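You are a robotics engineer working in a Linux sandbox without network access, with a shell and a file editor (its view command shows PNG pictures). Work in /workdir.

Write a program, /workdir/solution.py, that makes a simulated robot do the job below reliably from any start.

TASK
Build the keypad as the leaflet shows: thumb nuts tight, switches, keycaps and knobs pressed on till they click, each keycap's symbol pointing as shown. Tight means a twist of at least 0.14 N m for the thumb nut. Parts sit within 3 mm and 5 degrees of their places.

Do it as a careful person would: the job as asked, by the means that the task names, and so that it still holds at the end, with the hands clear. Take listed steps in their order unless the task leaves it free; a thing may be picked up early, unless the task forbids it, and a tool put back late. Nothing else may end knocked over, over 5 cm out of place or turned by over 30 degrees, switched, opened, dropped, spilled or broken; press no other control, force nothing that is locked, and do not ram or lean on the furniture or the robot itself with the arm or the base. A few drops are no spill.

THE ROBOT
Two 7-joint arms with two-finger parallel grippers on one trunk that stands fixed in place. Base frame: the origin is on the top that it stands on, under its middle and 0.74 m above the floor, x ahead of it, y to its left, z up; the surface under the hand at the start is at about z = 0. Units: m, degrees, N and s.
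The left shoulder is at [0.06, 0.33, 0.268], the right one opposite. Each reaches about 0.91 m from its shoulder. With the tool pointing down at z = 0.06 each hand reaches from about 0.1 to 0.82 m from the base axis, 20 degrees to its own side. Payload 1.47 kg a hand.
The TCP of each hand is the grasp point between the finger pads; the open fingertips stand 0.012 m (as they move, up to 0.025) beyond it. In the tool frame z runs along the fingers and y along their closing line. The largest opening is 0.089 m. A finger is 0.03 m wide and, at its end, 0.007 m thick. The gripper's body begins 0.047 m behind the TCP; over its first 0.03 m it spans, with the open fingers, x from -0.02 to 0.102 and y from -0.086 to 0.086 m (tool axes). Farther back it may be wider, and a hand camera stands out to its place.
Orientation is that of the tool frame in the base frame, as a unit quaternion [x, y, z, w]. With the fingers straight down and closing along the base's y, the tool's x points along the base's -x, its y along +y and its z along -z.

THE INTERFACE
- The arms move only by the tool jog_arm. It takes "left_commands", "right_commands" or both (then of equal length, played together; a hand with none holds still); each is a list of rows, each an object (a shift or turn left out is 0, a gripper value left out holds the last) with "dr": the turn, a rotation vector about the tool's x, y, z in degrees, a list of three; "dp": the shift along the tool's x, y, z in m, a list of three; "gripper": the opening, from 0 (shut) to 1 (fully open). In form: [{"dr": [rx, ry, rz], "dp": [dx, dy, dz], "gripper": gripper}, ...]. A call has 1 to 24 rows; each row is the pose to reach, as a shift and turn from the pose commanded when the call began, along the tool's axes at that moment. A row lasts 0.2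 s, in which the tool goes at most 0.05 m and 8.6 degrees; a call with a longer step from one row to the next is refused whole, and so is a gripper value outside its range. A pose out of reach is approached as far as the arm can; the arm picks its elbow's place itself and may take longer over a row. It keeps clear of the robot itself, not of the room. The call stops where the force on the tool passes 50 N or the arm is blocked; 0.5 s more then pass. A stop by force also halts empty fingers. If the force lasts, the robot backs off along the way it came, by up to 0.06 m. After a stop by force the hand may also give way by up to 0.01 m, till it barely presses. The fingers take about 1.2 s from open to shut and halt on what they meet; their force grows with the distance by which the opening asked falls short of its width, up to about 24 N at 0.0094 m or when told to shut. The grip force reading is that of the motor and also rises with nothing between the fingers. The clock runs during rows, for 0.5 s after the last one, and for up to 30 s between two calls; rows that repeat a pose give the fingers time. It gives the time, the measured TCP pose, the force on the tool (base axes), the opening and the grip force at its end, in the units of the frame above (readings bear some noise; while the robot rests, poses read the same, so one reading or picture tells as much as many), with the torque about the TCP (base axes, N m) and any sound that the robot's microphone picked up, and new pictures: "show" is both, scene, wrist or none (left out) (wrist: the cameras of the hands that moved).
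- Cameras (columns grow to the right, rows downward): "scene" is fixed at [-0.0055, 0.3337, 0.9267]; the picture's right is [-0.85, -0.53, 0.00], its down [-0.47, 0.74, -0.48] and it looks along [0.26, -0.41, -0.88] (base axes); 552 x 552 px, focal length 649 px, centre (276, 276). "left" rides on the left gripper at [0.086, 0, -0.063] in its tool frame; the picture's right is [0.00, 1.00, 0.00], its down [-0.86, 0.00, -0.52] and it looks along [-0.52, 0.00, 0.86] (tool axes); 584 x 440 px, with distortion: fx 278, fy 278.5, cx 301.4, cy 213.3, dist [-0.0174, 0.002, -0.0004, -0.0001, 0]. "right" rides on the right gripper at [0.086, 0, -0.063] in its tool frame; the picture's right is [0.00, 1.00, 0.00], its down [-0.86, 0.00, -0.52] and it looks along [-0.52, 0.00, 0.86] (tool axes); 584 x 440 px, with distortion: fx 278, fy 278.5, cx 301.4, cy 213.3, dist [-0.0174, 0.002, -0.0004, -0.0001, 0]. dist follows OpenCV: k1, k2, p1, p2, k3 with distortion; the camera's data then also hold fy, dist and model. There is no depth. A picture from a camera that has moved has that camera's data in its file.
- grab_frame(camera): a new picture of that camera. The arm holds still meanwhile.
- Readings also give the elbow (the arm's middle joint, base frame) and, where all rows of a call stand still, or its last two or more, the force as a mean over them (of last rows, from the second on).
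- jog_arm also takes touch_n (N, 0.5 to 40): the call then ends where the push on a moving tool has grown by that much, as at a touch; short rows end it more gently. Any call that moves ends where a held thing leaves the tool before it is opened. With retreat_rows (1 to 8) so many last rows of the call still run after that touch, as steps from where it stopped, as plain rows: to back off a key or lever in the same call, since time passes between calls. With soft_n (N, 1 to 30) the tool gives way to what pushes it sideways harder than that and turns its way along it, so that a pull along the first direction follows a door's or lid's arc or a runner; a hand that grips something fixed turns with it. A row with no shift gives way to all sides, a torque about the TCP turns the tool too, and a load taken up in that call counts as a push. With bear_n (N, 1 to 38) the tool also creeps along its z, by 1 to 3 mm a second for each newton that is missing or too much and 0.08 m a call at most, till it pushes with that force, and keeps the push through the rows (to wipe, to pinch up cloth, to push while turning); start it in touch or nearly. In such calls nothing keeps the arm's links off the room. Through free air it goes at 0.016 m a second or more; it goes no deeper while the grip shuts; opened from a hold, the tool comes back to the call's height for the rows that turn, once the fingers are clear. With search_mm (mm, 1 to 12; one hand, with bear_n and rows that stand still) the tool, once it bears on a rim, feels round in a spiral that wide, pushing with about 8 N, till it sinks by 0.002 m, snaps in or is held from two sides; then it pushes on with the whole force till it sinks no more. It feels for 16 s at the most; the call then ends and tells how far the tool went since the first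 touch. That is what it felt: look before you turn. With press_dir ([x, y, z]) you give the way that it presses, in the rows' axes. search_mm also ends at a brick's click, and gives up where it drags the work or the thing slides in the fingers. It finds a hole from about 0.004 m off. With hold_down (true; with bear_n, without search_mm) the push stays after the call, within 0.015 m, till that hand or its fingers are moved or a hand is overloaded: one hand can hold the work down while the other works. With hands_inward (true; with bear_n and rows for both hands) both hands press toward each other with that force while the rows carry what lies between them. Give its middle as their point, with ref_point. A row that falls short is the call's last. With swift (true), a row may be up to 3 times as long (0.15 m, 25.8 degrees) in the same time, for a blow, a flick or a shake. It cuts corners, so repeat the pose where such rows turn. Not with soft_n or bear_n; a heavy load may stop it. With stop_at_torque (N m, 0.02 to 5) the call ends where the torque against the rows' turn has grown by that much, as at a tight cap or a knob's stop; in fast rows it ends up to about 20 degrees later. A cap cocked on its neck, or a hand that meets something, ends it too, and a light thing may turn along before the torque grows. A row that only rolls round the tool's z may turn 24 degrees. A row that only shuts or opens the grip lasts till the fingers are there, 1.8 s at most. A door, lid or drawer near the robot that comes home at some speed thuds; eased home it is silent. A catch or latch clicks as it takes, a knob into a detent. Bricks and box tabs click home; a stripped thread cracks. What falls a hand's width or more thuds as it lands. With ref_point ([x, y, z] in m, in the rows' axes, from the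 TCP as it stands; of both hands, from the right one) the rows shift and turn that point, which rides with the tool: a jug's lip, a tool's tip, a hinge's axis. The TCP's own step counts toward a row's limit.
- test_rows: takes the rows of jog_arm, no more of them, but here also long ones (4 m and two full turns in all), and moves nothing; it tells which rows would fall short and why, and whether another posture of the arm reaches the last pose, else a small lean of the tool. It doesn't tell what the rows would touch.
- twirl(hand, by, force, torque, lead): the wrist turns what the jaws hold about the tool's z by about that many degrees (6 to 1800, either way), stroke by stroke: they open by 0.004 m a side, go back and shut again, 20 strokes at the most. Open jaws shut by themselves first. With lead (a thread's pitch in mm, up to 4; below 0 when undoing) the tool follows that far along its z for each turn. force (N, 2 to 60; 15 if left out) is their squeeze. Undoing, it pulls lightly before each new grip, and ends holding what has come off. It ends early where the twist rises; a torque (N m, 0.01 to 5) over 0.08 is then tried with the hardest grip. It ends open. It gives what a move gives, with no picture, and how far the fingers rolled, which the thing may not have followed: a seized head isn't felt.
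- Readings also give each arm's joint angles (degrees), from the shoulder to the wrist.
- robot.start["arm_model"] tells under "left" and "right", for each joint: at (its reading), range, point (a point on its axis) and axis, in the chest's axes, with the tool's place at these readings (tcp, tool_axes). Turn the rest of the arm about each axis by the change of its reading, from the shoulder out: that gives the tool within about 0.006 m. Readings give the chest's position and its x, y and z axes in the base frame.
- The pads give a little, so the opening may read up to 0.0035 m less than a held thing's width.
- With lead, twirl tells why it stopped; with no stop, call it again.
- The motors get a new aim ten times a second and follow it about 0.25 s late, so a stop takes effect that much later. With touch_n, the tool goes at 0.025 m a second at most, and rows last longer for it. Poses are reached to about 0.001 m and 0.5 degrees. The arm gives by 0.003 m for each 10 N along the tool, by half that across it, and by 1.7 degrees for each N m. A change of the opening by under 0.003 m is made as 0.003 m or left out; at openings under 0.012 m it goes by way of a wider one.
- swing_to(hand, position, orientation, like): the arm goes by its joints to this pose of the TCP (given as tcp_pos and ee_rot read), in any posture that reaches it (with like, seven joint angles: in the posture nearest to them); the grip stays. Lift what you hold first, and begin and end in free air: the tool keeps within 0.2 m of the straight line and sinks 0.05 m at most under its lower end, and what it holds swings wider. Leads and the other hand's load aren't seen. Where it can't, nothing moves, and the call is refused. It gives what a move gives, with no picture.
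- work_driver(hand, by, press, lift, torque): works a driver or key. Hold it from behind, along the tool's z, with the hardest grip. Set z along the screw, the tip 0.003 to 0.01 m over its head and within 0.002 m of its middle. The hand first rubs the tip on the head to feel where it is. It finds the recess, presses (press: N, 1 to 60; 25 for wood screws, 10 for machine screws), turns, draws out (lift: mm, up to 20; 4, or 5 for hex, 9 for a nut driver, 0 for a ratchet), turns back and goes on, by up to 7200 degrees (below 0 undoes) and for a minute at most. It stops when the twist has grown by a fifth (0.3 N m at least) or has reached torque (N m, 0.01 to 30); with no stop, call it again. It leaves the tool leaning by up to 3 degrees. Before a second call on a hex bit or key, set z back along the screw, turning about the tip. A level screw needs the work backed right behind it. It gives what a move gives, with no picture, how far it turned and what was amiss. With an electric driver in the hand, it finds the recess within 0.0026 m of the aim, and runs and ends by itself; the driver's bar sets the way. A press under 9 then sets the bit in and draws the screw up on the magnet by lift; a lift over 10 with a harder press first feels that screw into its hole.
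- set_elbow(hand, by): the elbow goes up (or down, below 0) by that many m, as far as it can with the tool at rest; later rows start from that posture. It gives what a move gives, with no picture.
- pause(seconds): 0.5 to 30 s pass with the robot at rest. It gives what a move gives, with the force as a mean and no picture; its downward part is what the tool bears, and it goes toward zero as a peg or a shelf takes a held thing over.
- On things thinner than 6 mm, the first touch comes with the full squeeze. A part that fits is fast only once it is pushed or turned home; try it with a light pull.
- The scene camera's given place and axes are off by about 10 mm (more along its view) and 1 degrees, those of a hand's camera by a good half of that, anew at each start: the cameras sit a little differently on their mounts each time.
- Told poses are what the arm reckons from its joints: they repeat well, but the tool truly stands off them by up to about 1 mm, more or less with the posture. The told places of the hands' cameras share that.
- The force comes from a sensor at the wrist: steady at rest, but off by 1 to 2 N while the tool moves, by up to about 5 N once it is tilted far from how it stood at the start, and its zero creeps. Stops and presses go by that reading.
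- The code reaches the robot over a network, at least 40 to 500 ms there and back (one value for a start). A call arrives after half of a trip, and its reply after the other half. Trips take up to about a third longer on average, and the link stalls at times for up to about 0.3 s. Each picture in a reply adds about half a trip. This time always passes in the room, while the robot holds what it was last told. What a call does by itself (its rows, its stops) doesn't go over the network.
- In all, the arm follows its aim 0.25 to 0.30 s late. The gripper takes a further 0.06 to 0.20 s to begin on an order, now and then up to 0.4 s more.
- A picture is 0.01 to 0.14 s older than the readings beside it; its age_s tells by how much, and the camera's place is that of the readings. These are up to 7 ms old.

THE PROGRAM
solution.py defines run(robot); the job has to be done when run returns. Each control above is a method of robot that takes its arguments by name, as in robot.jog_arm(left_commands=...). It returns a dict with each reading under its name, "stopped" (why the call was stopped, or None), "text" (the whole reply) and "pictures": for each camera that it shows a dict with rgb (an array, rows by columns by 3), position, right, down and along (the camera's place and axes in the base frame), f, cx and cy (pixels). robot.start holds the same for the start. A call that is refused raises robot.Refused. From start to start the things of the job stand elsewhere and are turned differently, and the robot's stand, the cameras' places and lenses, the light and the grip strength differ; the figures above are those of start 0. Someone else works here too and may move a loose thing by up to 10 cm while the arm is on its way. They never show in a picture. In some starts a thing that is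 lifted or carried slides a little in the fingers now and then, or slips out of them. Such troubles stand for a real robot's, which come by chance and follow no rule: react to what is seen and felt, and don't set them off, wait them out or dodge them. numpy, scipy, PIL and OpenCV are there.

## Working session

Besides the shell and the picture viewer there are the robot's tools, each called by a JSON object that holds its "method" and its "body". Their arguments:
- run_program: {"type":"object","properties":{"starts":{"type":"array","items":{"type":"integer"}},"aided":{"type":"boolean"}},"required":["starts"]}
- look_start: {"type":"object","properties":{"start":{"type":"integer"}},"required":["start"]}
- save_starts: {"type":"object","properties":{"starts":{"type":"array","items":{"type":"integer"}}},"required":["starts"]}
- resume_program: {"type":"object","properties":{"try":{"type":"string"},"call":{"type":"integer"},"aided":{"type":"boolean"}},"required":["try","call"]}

Start 0 reads:
t: 0.0
left_tcp_pos: [0.3713, 0.1242, 0.3003]
left_ee_rot: [0.0, 1.0, 0.0, 0.0]
left_wrist_force: [0.0, 0.0, 0.0]
left_torque: [0.0, 0.0, 0.0]
left_grip_width: 0.0888
left_finger_force: 0.0
left_joint angles: [60.4, -22.5, -22.6, 125.4, -8.7, 75.8, -138.4]
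left_elbow: [0.044, 0.399, 0.5571]
right_tcp_pos: [0.3058, -0.6464, 0.2821]
right_ee_rot: [0.0, 1.0, 0.0, 0.0]
right_wrist_force: [0.0, 0.0, 0.0]
right_torque: [0.0, 0.0, 0.0]
right_grip_width: 0.0888
right_finger_force: 0.1
right_joint angles: [-75.0, -16.0, 20.4, 123.5, 5.8, 71.7, 122.8]
right_elbow: [0.069, -0.2931, 0.5629]
chest position: [-0.0, 0.0, 0.2681]
chest axes: [[1.0, 0.0, 0.0], [0.0, 1.0, 0.0], [0.0, 0.0, 1.0]]
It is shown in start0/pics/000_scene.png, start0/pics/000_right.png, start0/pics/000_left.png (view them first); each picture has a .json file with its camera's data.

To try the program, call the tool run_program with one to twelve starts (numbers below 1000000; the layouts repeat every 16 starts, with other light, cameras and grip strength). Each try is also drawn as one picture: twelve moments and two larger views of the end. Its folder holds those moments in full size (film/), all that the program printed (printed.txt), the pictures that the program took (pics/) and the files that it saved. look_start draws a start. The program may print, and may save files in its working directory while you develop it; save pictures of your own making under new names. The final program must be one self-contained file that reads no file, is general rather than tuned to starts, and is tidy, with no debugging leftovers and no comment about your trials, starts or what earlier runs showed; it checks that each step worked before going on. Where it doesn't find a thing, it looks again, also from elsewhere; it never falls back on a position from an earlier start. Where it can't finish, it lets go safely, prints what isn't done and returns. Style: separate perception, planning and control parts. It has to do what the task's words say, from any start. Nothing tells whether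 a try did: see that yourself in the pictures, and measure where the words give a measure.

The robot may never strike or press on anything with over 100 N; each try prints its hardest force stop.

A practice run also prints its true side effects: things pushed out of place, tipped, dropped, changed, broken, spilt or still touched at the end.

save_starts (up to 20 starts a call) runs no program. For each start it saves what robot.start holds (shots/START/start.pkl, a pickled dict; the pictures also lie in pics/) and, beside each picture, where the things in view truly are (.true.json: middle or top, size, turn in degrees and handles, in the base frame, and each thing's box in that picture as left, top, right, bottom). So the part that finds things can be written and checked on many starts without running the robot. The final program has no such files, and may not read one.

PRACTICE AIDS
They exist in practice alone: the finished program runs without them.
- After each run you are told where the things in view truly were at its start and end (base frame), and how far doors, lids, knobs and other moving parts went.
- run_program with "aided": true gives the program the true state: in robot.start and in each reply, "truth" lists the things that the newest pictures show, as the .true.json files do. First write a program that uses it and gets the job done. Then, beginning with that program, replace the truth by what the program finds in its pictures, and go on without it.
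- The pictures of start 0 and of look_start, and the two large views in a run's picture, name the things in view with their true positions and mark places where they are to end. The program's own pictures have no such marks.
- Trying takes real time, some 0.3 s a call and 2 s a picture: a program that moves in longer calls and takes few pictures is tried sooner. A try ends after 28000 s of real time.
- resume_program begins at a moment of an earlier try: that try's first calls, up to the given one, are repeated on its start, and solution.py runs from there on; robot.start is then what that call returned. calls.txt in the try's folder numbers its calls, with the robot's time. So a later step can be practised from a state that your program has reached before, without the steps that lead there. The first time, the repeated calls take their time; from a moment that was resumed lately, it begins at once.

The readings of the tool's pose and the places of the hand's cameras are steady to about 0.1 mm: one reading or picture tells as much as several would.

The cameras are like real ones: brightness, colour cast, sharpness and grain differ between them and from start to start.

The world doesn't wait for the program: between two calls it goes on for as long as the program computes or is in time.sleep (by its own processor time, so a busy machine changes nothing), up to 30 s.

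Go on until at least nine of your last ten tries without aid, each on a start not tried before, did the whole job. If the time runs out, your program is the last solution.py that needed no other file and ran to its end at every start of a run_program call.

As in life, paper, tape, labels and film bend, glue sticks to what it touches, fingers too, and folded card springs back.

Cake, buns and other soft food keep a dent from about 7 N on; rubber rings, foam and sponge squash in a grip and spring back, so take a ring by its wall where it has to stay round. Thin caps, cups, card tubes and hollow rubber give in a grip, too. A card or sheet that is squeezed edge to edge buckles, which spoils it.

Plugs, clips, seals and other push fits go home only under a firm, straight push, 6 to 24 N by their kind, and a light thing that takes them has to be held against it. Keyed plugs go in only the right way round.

```bash
cd /workdir; ls -laR . | head -50; for f in start0/pics/*.json; do echo $f; cat $f; echo; done; nproc; free -g; python3 -c "import cv2, scipy, numpy; print(cv2.__version__, scipy.__version__, numpy.__version__)"
```

```text
.:
total 16
drwxr-xr-x  4 agent agent 4096 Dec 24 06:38 .
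drwxr-xr-x 22 root  root  4096 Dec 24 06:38 ..
drwxr-xr-x  2 agent agent 4096 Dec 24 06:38 pics
drwxr-xr-x  3 agent agent 4096 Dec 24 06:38 start0

./pics:
total 8
drwxr-xr-x 2 agent agent 4096 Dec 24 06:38 .
drwxr-xr-x 4 agent agent 4096 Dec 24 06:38 ..

./start0:
total 12
drwxr-xr-x 3 agent agent 4096 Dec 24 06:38 .
drwxr-xr-x 4 agent agent 4096 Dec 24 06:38 ..
drwxr-xr-x 2 agent agent 4096 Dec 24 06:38 pics

./start0/pics:
total 1228
drwxr-xr-x 2 agent agent   4096 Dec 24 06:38 .
drwxr-xr-x 3 agent agent   4096 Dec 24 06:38 ..
-rw-r--r-- 1 agent agent    273 Jan  1  1970 000_left.json
-rw-r--r-- 1 agent agent 400432 Jan  1  1970 000_left.png
-rw-r--r-- 1 agent agent    276 Jan  1  1970 000_right.json
-rw-r--r-- 1 agent agent 336555 Jan  1  1970 000_right.png
-rw-r--r-- 1 agent agent    198 Jan  1  1970 000_scene.json
-rw-r--r-- 1 agent agent 494188 Jan  1  1970 000_scene.png
start0/pics/000_left.json
{"position": [0.2855, 0.1245, 0.3643], "right": [0.001, 1.0, 0.0008], "down": [0.8561, -0.0013, 0.5169], "along": [0.5169, 0.0002, -0.8561], "f": 278.0, "cx": 301.4, "cy": 213.3, "fy": 278.5, "dist": [-0.0174, 0.002, -0.0004, -0.0001, 0], "model": "radial", "age_s": 0.018}
start0/pics/000_right.json
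{"position": [0.2192, -0.6452, 0.3445], "right": [0.0013, 1.0, 0.0005], "down": [0.8558, -0.0013, 0.5173], "along": [0.5173, -0.0003, -0.8558], "f": 278.0, "cx": 301.4, "cy": 213.3, "fy": 278.5, "dist": [-0.0174, 0.002, -0.0004, -0.0001, 0], "model": "radial", "age_s": 0.027}
start0/pics/000_scene.json
{"position": [-0.0055, 0.3337, 0.9267], "right": [-0.8457, -0.5336, 0.0], "down": [-0.468, 0.7417, -0.4804], "along": [0.2564, -0.4063, -0.877], "f": 648.7, "cx": 276.0, "cy": 276.0, "age_s": 0.017}
2
               total        used        free      shared  buff/cache   available
Mem:               3           0           3           0           0           3
Swap:              0           0           0
4.12.0 1.16.1 2.3.5
```

View /workdir/start0/pics/000_scene.png

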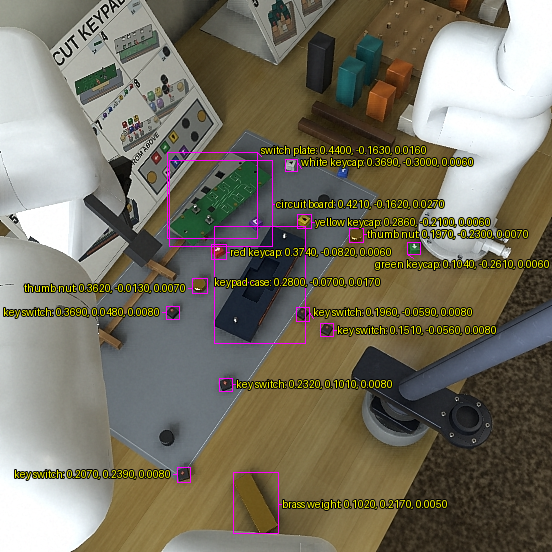

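View /workdir/start0/pics/000_right.png

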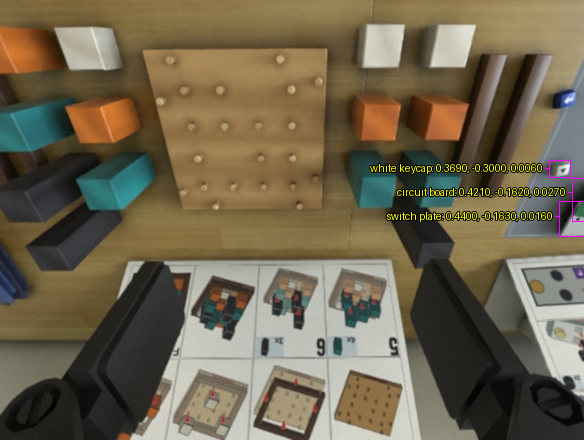

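View /workdir/start0/pics/000_left.png

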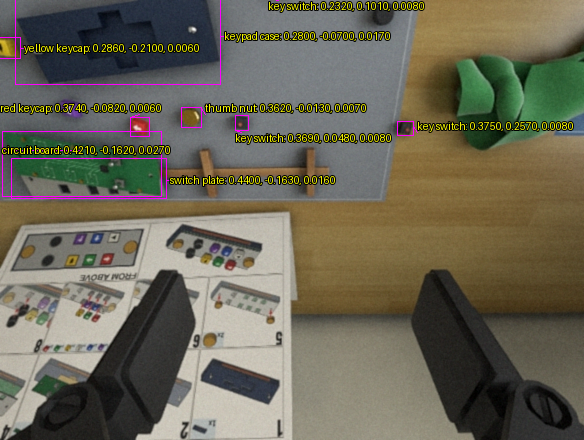

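{"method": "save_starts", "body": {"starts": [0,1,2,3,4,5,6,7,8,9,10,11,12,13,14,15]}}

```text
shots/0: start.pkl, pics/000_scene.true.json, pics/000_right.true.json, pics/000_left.true.json
shots/1: start.pkl, pics/000_scene.true.json, pics/000_right.true.json, pics/000_left.true.json
shots/2: start.pkl, pics/000_scene.true.json, pics/000_right.true.json, pics/000_left.true.json
shots/3: start.pkl, pics/000_scene.true.json, pics/000_right.true.json, pics/000_left.true.json
shots/4: start.pkl, pics/000_scene.true.json, pics/000_right.true.json, pics/000_left.true.json
shots/5: start.pkl, pics/000_scene.true.json, pics/000_right.true.json, pics/000_left.true.json
shots/6: start.pkl, pics/000_scene.true.json, pics/000_right.true.json, pics/000_left.true.json
shots/7: start.pkl, pics/000_scene.true.json, pics/000_right.true.json, pics/000_left.true.json
shots/8: start.pkl, pics/000_scene.true.json, pics/000_right.true.json, pics/000_left.true.json
shots/9: start.pkl, pics/000_scene.true.json, pics/000_right.true.json, pics/000_left.true.json
shots/10: start.pkl, pics/000_scene.true.json, pics/000_right.true.json, pics/000_left.true.json
shots/11: start.pkl, pics/000_scene.true.json, pics/000_right.true.json, pics/000_left.true.json
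shots/12: start.pkl, pics/000_scene.true.json, pics/000_right.true.json, pics/000_left.true.json
shots/13: start.pkl, pics/000_scene.true.json, pics/000_right.true.json, pics/000_left.true.json
shots/14: start.pkl, pics/000_scene.true.json, pics/000_right.true.json, pics/000_left.true.json
shots/15: start.pkl, pics/000_scene.true.json, pics/000_right.true.json, pics/000_left.true.json
```

```bash
cd /workdir; ls -R shots | head -40; ls pics; which gcc g++ cc; pip list 2>/dev/null
```

```text
shots:
0
1
10
11
12
13
14
15
2
3
4
5
6
7
8
9

shots/0:
pics
start.pkl

shots/0/pics:
000_left.json
000_left.png
000_left.true.json
000_right.json
000_right.png
000_right.true.json
000_scene.json
000_scene.png
000_scene.true.json

shots/1:
pics
start.pkl

shots/1/pics:
000_left.json
000_left.pngwhich: no gcc in (/usr/local/sbin:/usr/local/bin:/usr/sbin:/usr/bin:/sbin:/bin)
which: no g++ in (/usr/local/sbin:/usr/local/bin:/usr/sbin:/usr/bin:/sbin:/bin)
which: no cc in (/usr/local/sbin:/usr/local/bin:/usr/sbin:/usr/bin:/sbin:/bin)
```

```bash
cd /workdir; cat shots/0/pics/000_scene.true.json; echo; cat shots/0/pics/000_left.true.json; echo; python3 -c "
import pickle
d=pickle.load(open('shots/0/start.pkl','rb'))
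for k,v in d.items():
    if k=='pictures':
        for c,p in v.items(): print(c,{a:(b.shape if a=='rgb' else b) for a,b in p.items()})
    else: print(k,':',v)
"; python3 -c "
import pkgutil
print([m.name for m in pkgutil.iter_modules() if 'site-packages' in str(m.module_finder)])"; python3 --version
```

```text
{"time_s": 0.0, "things": [{"name": "keypad case", "centre": [0.28, -0.07, 0.017], "size": [0.196, 0.062, 0.035], "yaw": -84.0, "tilt": 0, "foot_top_z": [0.0, 0.035], "box": [214, 226, 305, 343]}, {"name": "brass weight", "centre": [0.102, 0.217, 0.005], "size": [0.08, 0.026, 0.009], "yaw": -28.0, "tilt": 0, "foot_top_z": [0.0, 0.009], "box": [233, 472, 278, 533]}, {"name": "circuit board", "centre": [0.421, -0.162, 0.027], "size": [0.19, 0.058, 0.019], "yaw": 80.0, "tilt": 0, "foot_top_z": [0.017, 0.036], "box": [169, 160, 272, 246]}, {"name": "switch plate", "centre": [0.44, -0.163, 0.016], "size": [0.19, 0.058, 0.003], "yaw": -89.0, "tilt": 0, "foot_top_z": [0.014, 0.017], "box": [167, 152, 257, 238]}, {"name": "thumb nut", "centre": [0.362, -0.013, 0.007], "size": [0.021, 0.022, 0.013], "yaw": 139.0, "tilt": 0, "foot_top_z": [0.0, 0.013], "box": [192, 278, 207, 293]}, {"name": "thumb nut", "centre": [0.197, -0.23, 0.007], "size": [0.021, 0.022, 0.013], "yaw": 1.0, "tilt": 0, "foot_top_z": [0.0, 0.013], "box": [349, 228, 363, 242]}, {"name": "key switch", "centre": [0.369, 0.048, 0.008], "size": [0.016, 0.016, 0.015], "yaw": -96.0, "tilt": 0, "foot_top_z": [0.0, 0.015], "box": [166, 306, 179, 319]}, {"name": "key switch", "centre": [0.151, -0.056, 0.008], "size": [0.016, 0.016, 0.015], "yaw": 3.0, "tilt": 0, "foot_top_z": [0.0, 0.015], "box": [320, 323, 333, 336]}, {"name": "key switch", "centre": [0.375, 0.257, 0.008], "size": [0.016, 0.016, 0.015], "yaw":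 -97.0, "tilt": 0, "foot_top_z": [0.0, 0.015]}, {"name": "key switch", "centre": [0.196, -0.059, 0.008], "size": [0.016, 0.016, 0.015], "yaw": -4.0, "tilt": 0, "foot_top_z": [0.0, 0.015], "box": [296, 307, 309, 321]}, {"name": "key switch", "centre": [0.207, 0.239, 0.008], "size": [0.016, 0.016, 0.015], "yaw": -131.0, "tilt": 0, "foot_top_z": [0.0, 0.015], "box": [177, 467, 190, 482]}, {"name": "key switch", "centre": [0.232, 0.101, 0.008], "size": [0.016, 0.016, 0.015], "yaw": 145.0, "tilt": 0, "foot_top_z": [0.0, 0.015], "box": [219, 378, 232, 391]}, {"name": "red keycap", "centre": [0.374, -0.082, 0.006], "size": [0.018, 0.018, 0.011], "yaw": 68.0, "tilt": 0, "foot_top_z": [0.0, 0.011], "box": [211, 244, 226, 259]}, {"name": "green keycap", "centre": [0.104, -0.261, 0.006], "size": [0.018, 0.018, 0.011], "yaw": 126.0, "tilt": 0, "foot_top_z": [0.0, 0.011], "box": [407, 242, 420, 254]}, {"name": "yellow keycap", "centre": [0.286, -0.21, 0.006], "size": [0.018, 0.018, 0.011], "yaw": 85.0, "tilt": 0, "foot_top_z": [0.0, 0.011], "box": [297, 214, 311, 228]}, {"name": "white keycap", "centre": [0.369, -0.3, 0.006], "size": [0.018, 0.018, 0.011], "yaw": 14.0, "tilt": 0, "foot_top_z": [0.0, 0.011], "box": [285, 159, 297, 171]}]}
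{"time_s": 0.0, "things": [{"name": "keypad case", "centre": [0.28, -0.07, 0.017], "size": [0.196, 0.062, 0.035], "yaw": -84.0, "tilt": 0, "foot_top_z": [0.0, 0.035], "box": [15, -9, 220, 84]}, {"name": "brass weight", "centre": [0.102, 0.217, 0.005], "size": [0.08, 0.026, 0.009], "yaw": -28.0, "tilt": 0, "foot_top_z": [0.0, 0.009]}, {"name": "circuit board", "centre": [0.421, -0.162, 0.027], "size": [0.19, 0.058, 0.019], "yaw": 80.0, "tilt": 0, "foot_top_z": [0.017, 0.036], "box": [2, 131, 161, 196]}, {"name": "switch plate", "centre": [0.44, -0.163, 0.016], "size": [0.19, 0.058, 0.003], "yaw": -89.0, "tilt": 0, "foot_top_z": [0.014, 0.017], "box": [11, 158, 166, 198]}, {"name": "thumb nut", "centre": [0.362, -0.013, 0.007], "size": [0.021, 0.022, 0.013], "yaw": 139.0, "tilt": 0, "foot_top_z": [0.0, 0.013], "box": [181, 107, 201, 127]}, {"name": "thumb nut", "centre": [0.197, -0.23, 0.007], "size": [0.021, 0.022, 0.013], "yaw": 1.0, "tilt": 0, "foot_top_z": [0.0, 0.013]}, {"name": "key switch", "centre": [0.369, 0.048, 0.008], "size": [0.016, 0.016, 0.015], "yaw": -96.0, "tilt": 0, "foot_top_z": [0.0, 0.015], "box": [235, 115, 248, 130]}, {"name": "key switch", "centre": [0.151, -0.056, 0.008], "size": [0.016, 0.016, 0.015], "yaw": 3.0, "tilt": 0, "foot_top_z": [0.0, 0.015]}, {"name": "key switch", "centre": [0.375, 0.257, 0.008], "size": [0.016, 0.016, 0.015], "yaw": -97.0, "tilt": 0, "foot_top_z": [0.0, 0.015], "box": [397, 121, 413, 135]}, {"name": "key switch", "centre": [0.196, -0.059, 0.008], "size": [0.016, 0.016, 0.015], "yaw": -4.0, "tilt": 0, "foot_top_z": [0.0, 0.015]}, {"name": "key switch", "centre": [0.207, 0.239, 0.008], "size": [0.016, 0.016, 0.015], "yaw": -131.0, "tilt": 0, "foot_top_z": [0.0, 0.015]}, {"name": "key switch", "centre": [0.232, 0.101, 0.008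], "size": [0.016, 0.016, 0.015], "yaw": 145.0, "tilt": 0, "foot_top_z": [0.0, 0.015], "box": [268, -20, 289, -2]}, {"name": "red keycap", "centre": [0.374, -0.082, 0.006], "size": [0.018, 0.018, 0.011], "yaw": 68.0, "tilt": 0, "foot_top_z": [0.0, 0.011], "box": [130, 117, 149, 136]}, {"name": "green keycap", "centre": [0.104, -0.261, 0.006], "size": [0.018, 0.018, 0.011], "yaw": 126.0, "tilt": 0, "foot_top_z": [0.0, 0.011]}, {"name": "yellow keycap", "centre": [0.286, -0.21, 0.006], "size": [0.018, 0.018, 0.011], "yaw": 85.0, "tilt": 0, "foot_top_z": [0.0, 0.011], "box": [-2, 37, 20, 58]}, {"name": "white keycap", "centre": [0.369, -0.3, 0.006], "size": [0.018, 0.018, 0.011], "yaw": 14.0, "tilt": 0, "foot_top_z": [0.0, 0.011]}]}
stopped : None
text : t: 0.0
left_tcp_pos: [0.3713, 0.1242, 0.3003]
left_ee_rot: [0.0, 1.0, 0.0, 0.0]
left_wrist_force: [0.0, 0.0, 0.0]
left_torque: [0.0, 0.0, 0.0]
left_grip_width: 0.0888
left_finger_force: 0.0
left_joint angles: [60.4, -22.5, -22.6, 125.4, -8.7, 75.8, -138.4]
left_elbow: [0.044, 0.399, 0.5571]
right_tcp_pos: [0.3058, -0.6464, 0.2821]
right_ee_rot: [0.0, 1.0, 0.0, 0.0]
right_wrist_force: [0.0, 0.0, 0.0]
right_torque: [0.0, 0.0, 0.0]
right_grip_width: 0.0888
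right_finger_force: 0.1
right_joint angles: [-75.0, -16.0, 20.4, 123.5, 5.8, 71.7, 122.8]
right_elbow: [0.069, -0.2931, 0.5629]
chest position: [-0.0, 0.0, 0.2681]
chest axes: [[1.0, 0.0, 0.0], [0.0, 1.0, 0.0], [0.0, 0.0, 1.0]]
t : 0.0
left_tcp_pos : [0.3713, 0.1242, 0.3003]
left_ee_rot : [0.0, 1.0, 0.0, 0.0]
left_wrist_force : [0.0, 0.0, 0.0]
left_torque : [0.0, 0.0, 0.0]
left_grip_width : 0.0888
left_finger_force : 0.0
left_joint angles : [60.4, -22.5, -22.6, 125.4, -8.7, 75.8, -138.4]
left_elbow : [0.044, 0.399, 0.5571]
right_tcp_pos : [0.3058, -0.6464, 0.2821]
right_ee_rot : [0.0, 1.0, 0.0, 0.0]
right_wrist_force : [0.0, 0.0, 0.0]
right_torque : [0.0, 0.0, 0.0]
right_grip_width : 0.0888
right_finger_force : 0.1
right_joint angles : [-75.0, -16.0, 20.4, 123.5, 5.8, 71.7, 122.8]
right_elbow : [0.069, -0.2931, 0.5629]
chest position : [-0.0, 0.0, 0.2681]
chest axes : [[1.0, 0.0, 0.0], [0.0, 1.0, 0.0], [0.0, 0.0, 1.0]]
scene {'position': array([-0.0055,  0.3337,  0.9267]), 'right': array([-0.8457, -0.5336,  0.    ]), 'down': array([-0.468 ,  0.7417, -0.4804]), 'along': array([ 0.2564, -0.4063, -0.877 ]), 'f': 648.7, 'cx': 276.0, 'cy': 276.0, 'age_s': 0.017, 'rgb': (552, 552, 3)}
right {'position': array([ 0.2192, -0.6452,  0.3445]), 'right': array([1.3e-03, 1.0e+00, 5.0e-04]), 'down': array([ 0.8558, -0.0013,  0.5173]), 'along': array([ 5.173e-01, -3.000e-04, -8.558e-01]), 'f': 278.0, 'cx': 301.4, 'cy': 213.3, 'fy': 278.5, 'dist': array([-0.0174,  0.002 , -0.0004, -0.0001,  0.    ]), 'model': 'radial', 'age_s': 0.027, 'rgb': (440, 584, 3)}
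left {'position': array([0.2855, 0.1245, 0.3643]), 'right': array([1.e-03, 1.e+00, 8.e-04]), 'down': array([ 0.8561, -0.0013,  0.5169]), 'along': array([ 5.169e-01,  2.000e-04, -8.561e-01]), 'f': 278.0, 'cx': 301.4, 'cy': 213.3, 'fy': 278.5, 'dist': array([-0.0174,  0.002 , -0.0004, -0.0001,  0.    ]), 'model': 'radial', 'age_s': 0.018, 'rgb': (440, 584, 3)}
arm_model : {'left': {'at': [60.39, -22.54, -22.57, 125.36, -8.73, 75.79, -138.42], 'range': [[-175.0, 175.0], [-116.0, 118.0], [-175.0, 175.0], [-3.0, 181.0], [-175.0, 175.0], [-95.0, 178.0], [-175.0, 175.0]], 'point': [[0.06, 0.33, 0.0], [0.06, 0.33, 0.0], [0.0045, 0.4276, 0.2707], [0.0442, 0.3987, 0.2892], [0.3145, 0.1748, 0.2793], [0.3145, 0.1748, 0.2793], [0.3713, 0.1244, 0.1822]], 'axis': [[0.0, 0.0, -1.0], [0.8694, 0.4941, 0.0], [0.1894, -0.3332, -0.9236], [0.6277, 0.7644, -0.1471], [-0.7253, 0.643, 0.2459], [0.6634, 0.7483, 0.0001], [0.0003, -0.0003, 1.0]], 'slides': [False, False, False, False, False, False, False], 'tcp': [0.3713, 0.1244, 0.0324], 'tool_axes': [[-1.0, -0.0003, 0.0003], [-0.0003, 1.0, 0.0003], [-0.0003, 0.0003, -1.0]]}, 'right': {'at': [-74.99, -16.03, 20.35, 123.48, 5.81, 71.67, 122.8], 'range': [[-175.0, 175.0], [-116.0, 118.0], [-175.0, 175.0], [-3.0, 181.0], [-175.0, 175.0], [-95.0, 178.0], [-175.0, 175.0]], 'point': [[0.06, -0.33, 0.0], [0.06, -0.33, 0.0], [0.039, -0.2518, 0.2816], [0.0689, -0.2928, 0.2952], [0.2648, -0.5822, 0.2608], [0.2648, -0.5822, 0.2608], [0.306, -0.6462, 0.1638]], 'axis': [[0.0, 0.0, 1.0], [0.9659, 0.2589, 0.0], [-0.0715, 0.2668, 0.9611], [0.8191, 0.5656, -0.096], [0.5142, -0.798, -0.3142], [0.8406, 0.5417, 0.0], [0.0002, -0.0002, -1.0]], 'slides': [False, False, False, False, False, False, False], 'tcp': [0.306, -0.6462, 0.014], 'tool_axes': [[-1.0, 0.0, -0.0002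], [0.0, 1.0, -0.0002], [0.0002, -0.0002, -1.0]]}}
['OpenGL', 'PIL', 'absl', 'etils', 'fsspec', 'glfw', 'importlib_resources', 'mujoco', 'numpy', 'scipy', 'typing_extensions', 'zipp']
Python 3.13.15
```

```bash
cd /workdir; mkdir -p v; python3 -c "
import cv2,numpy as np
for g in range(4):
    ims=[cv2.imread(f'shots/{i}/pics/000_scene.png') for i in range(g*4,g*4+4)]
    ims=[cv2.resize(i,None,fx=1.4,fy=1.4,interpolation=cv2.INTER_CUBIC) for i in ims]
    cv2.imwrite(f'v/scenes{g}.png',np.vstack([np.hstack(ims[:2]),np.hstack(ims[2:])]))
"
```

```text
(no output)
```

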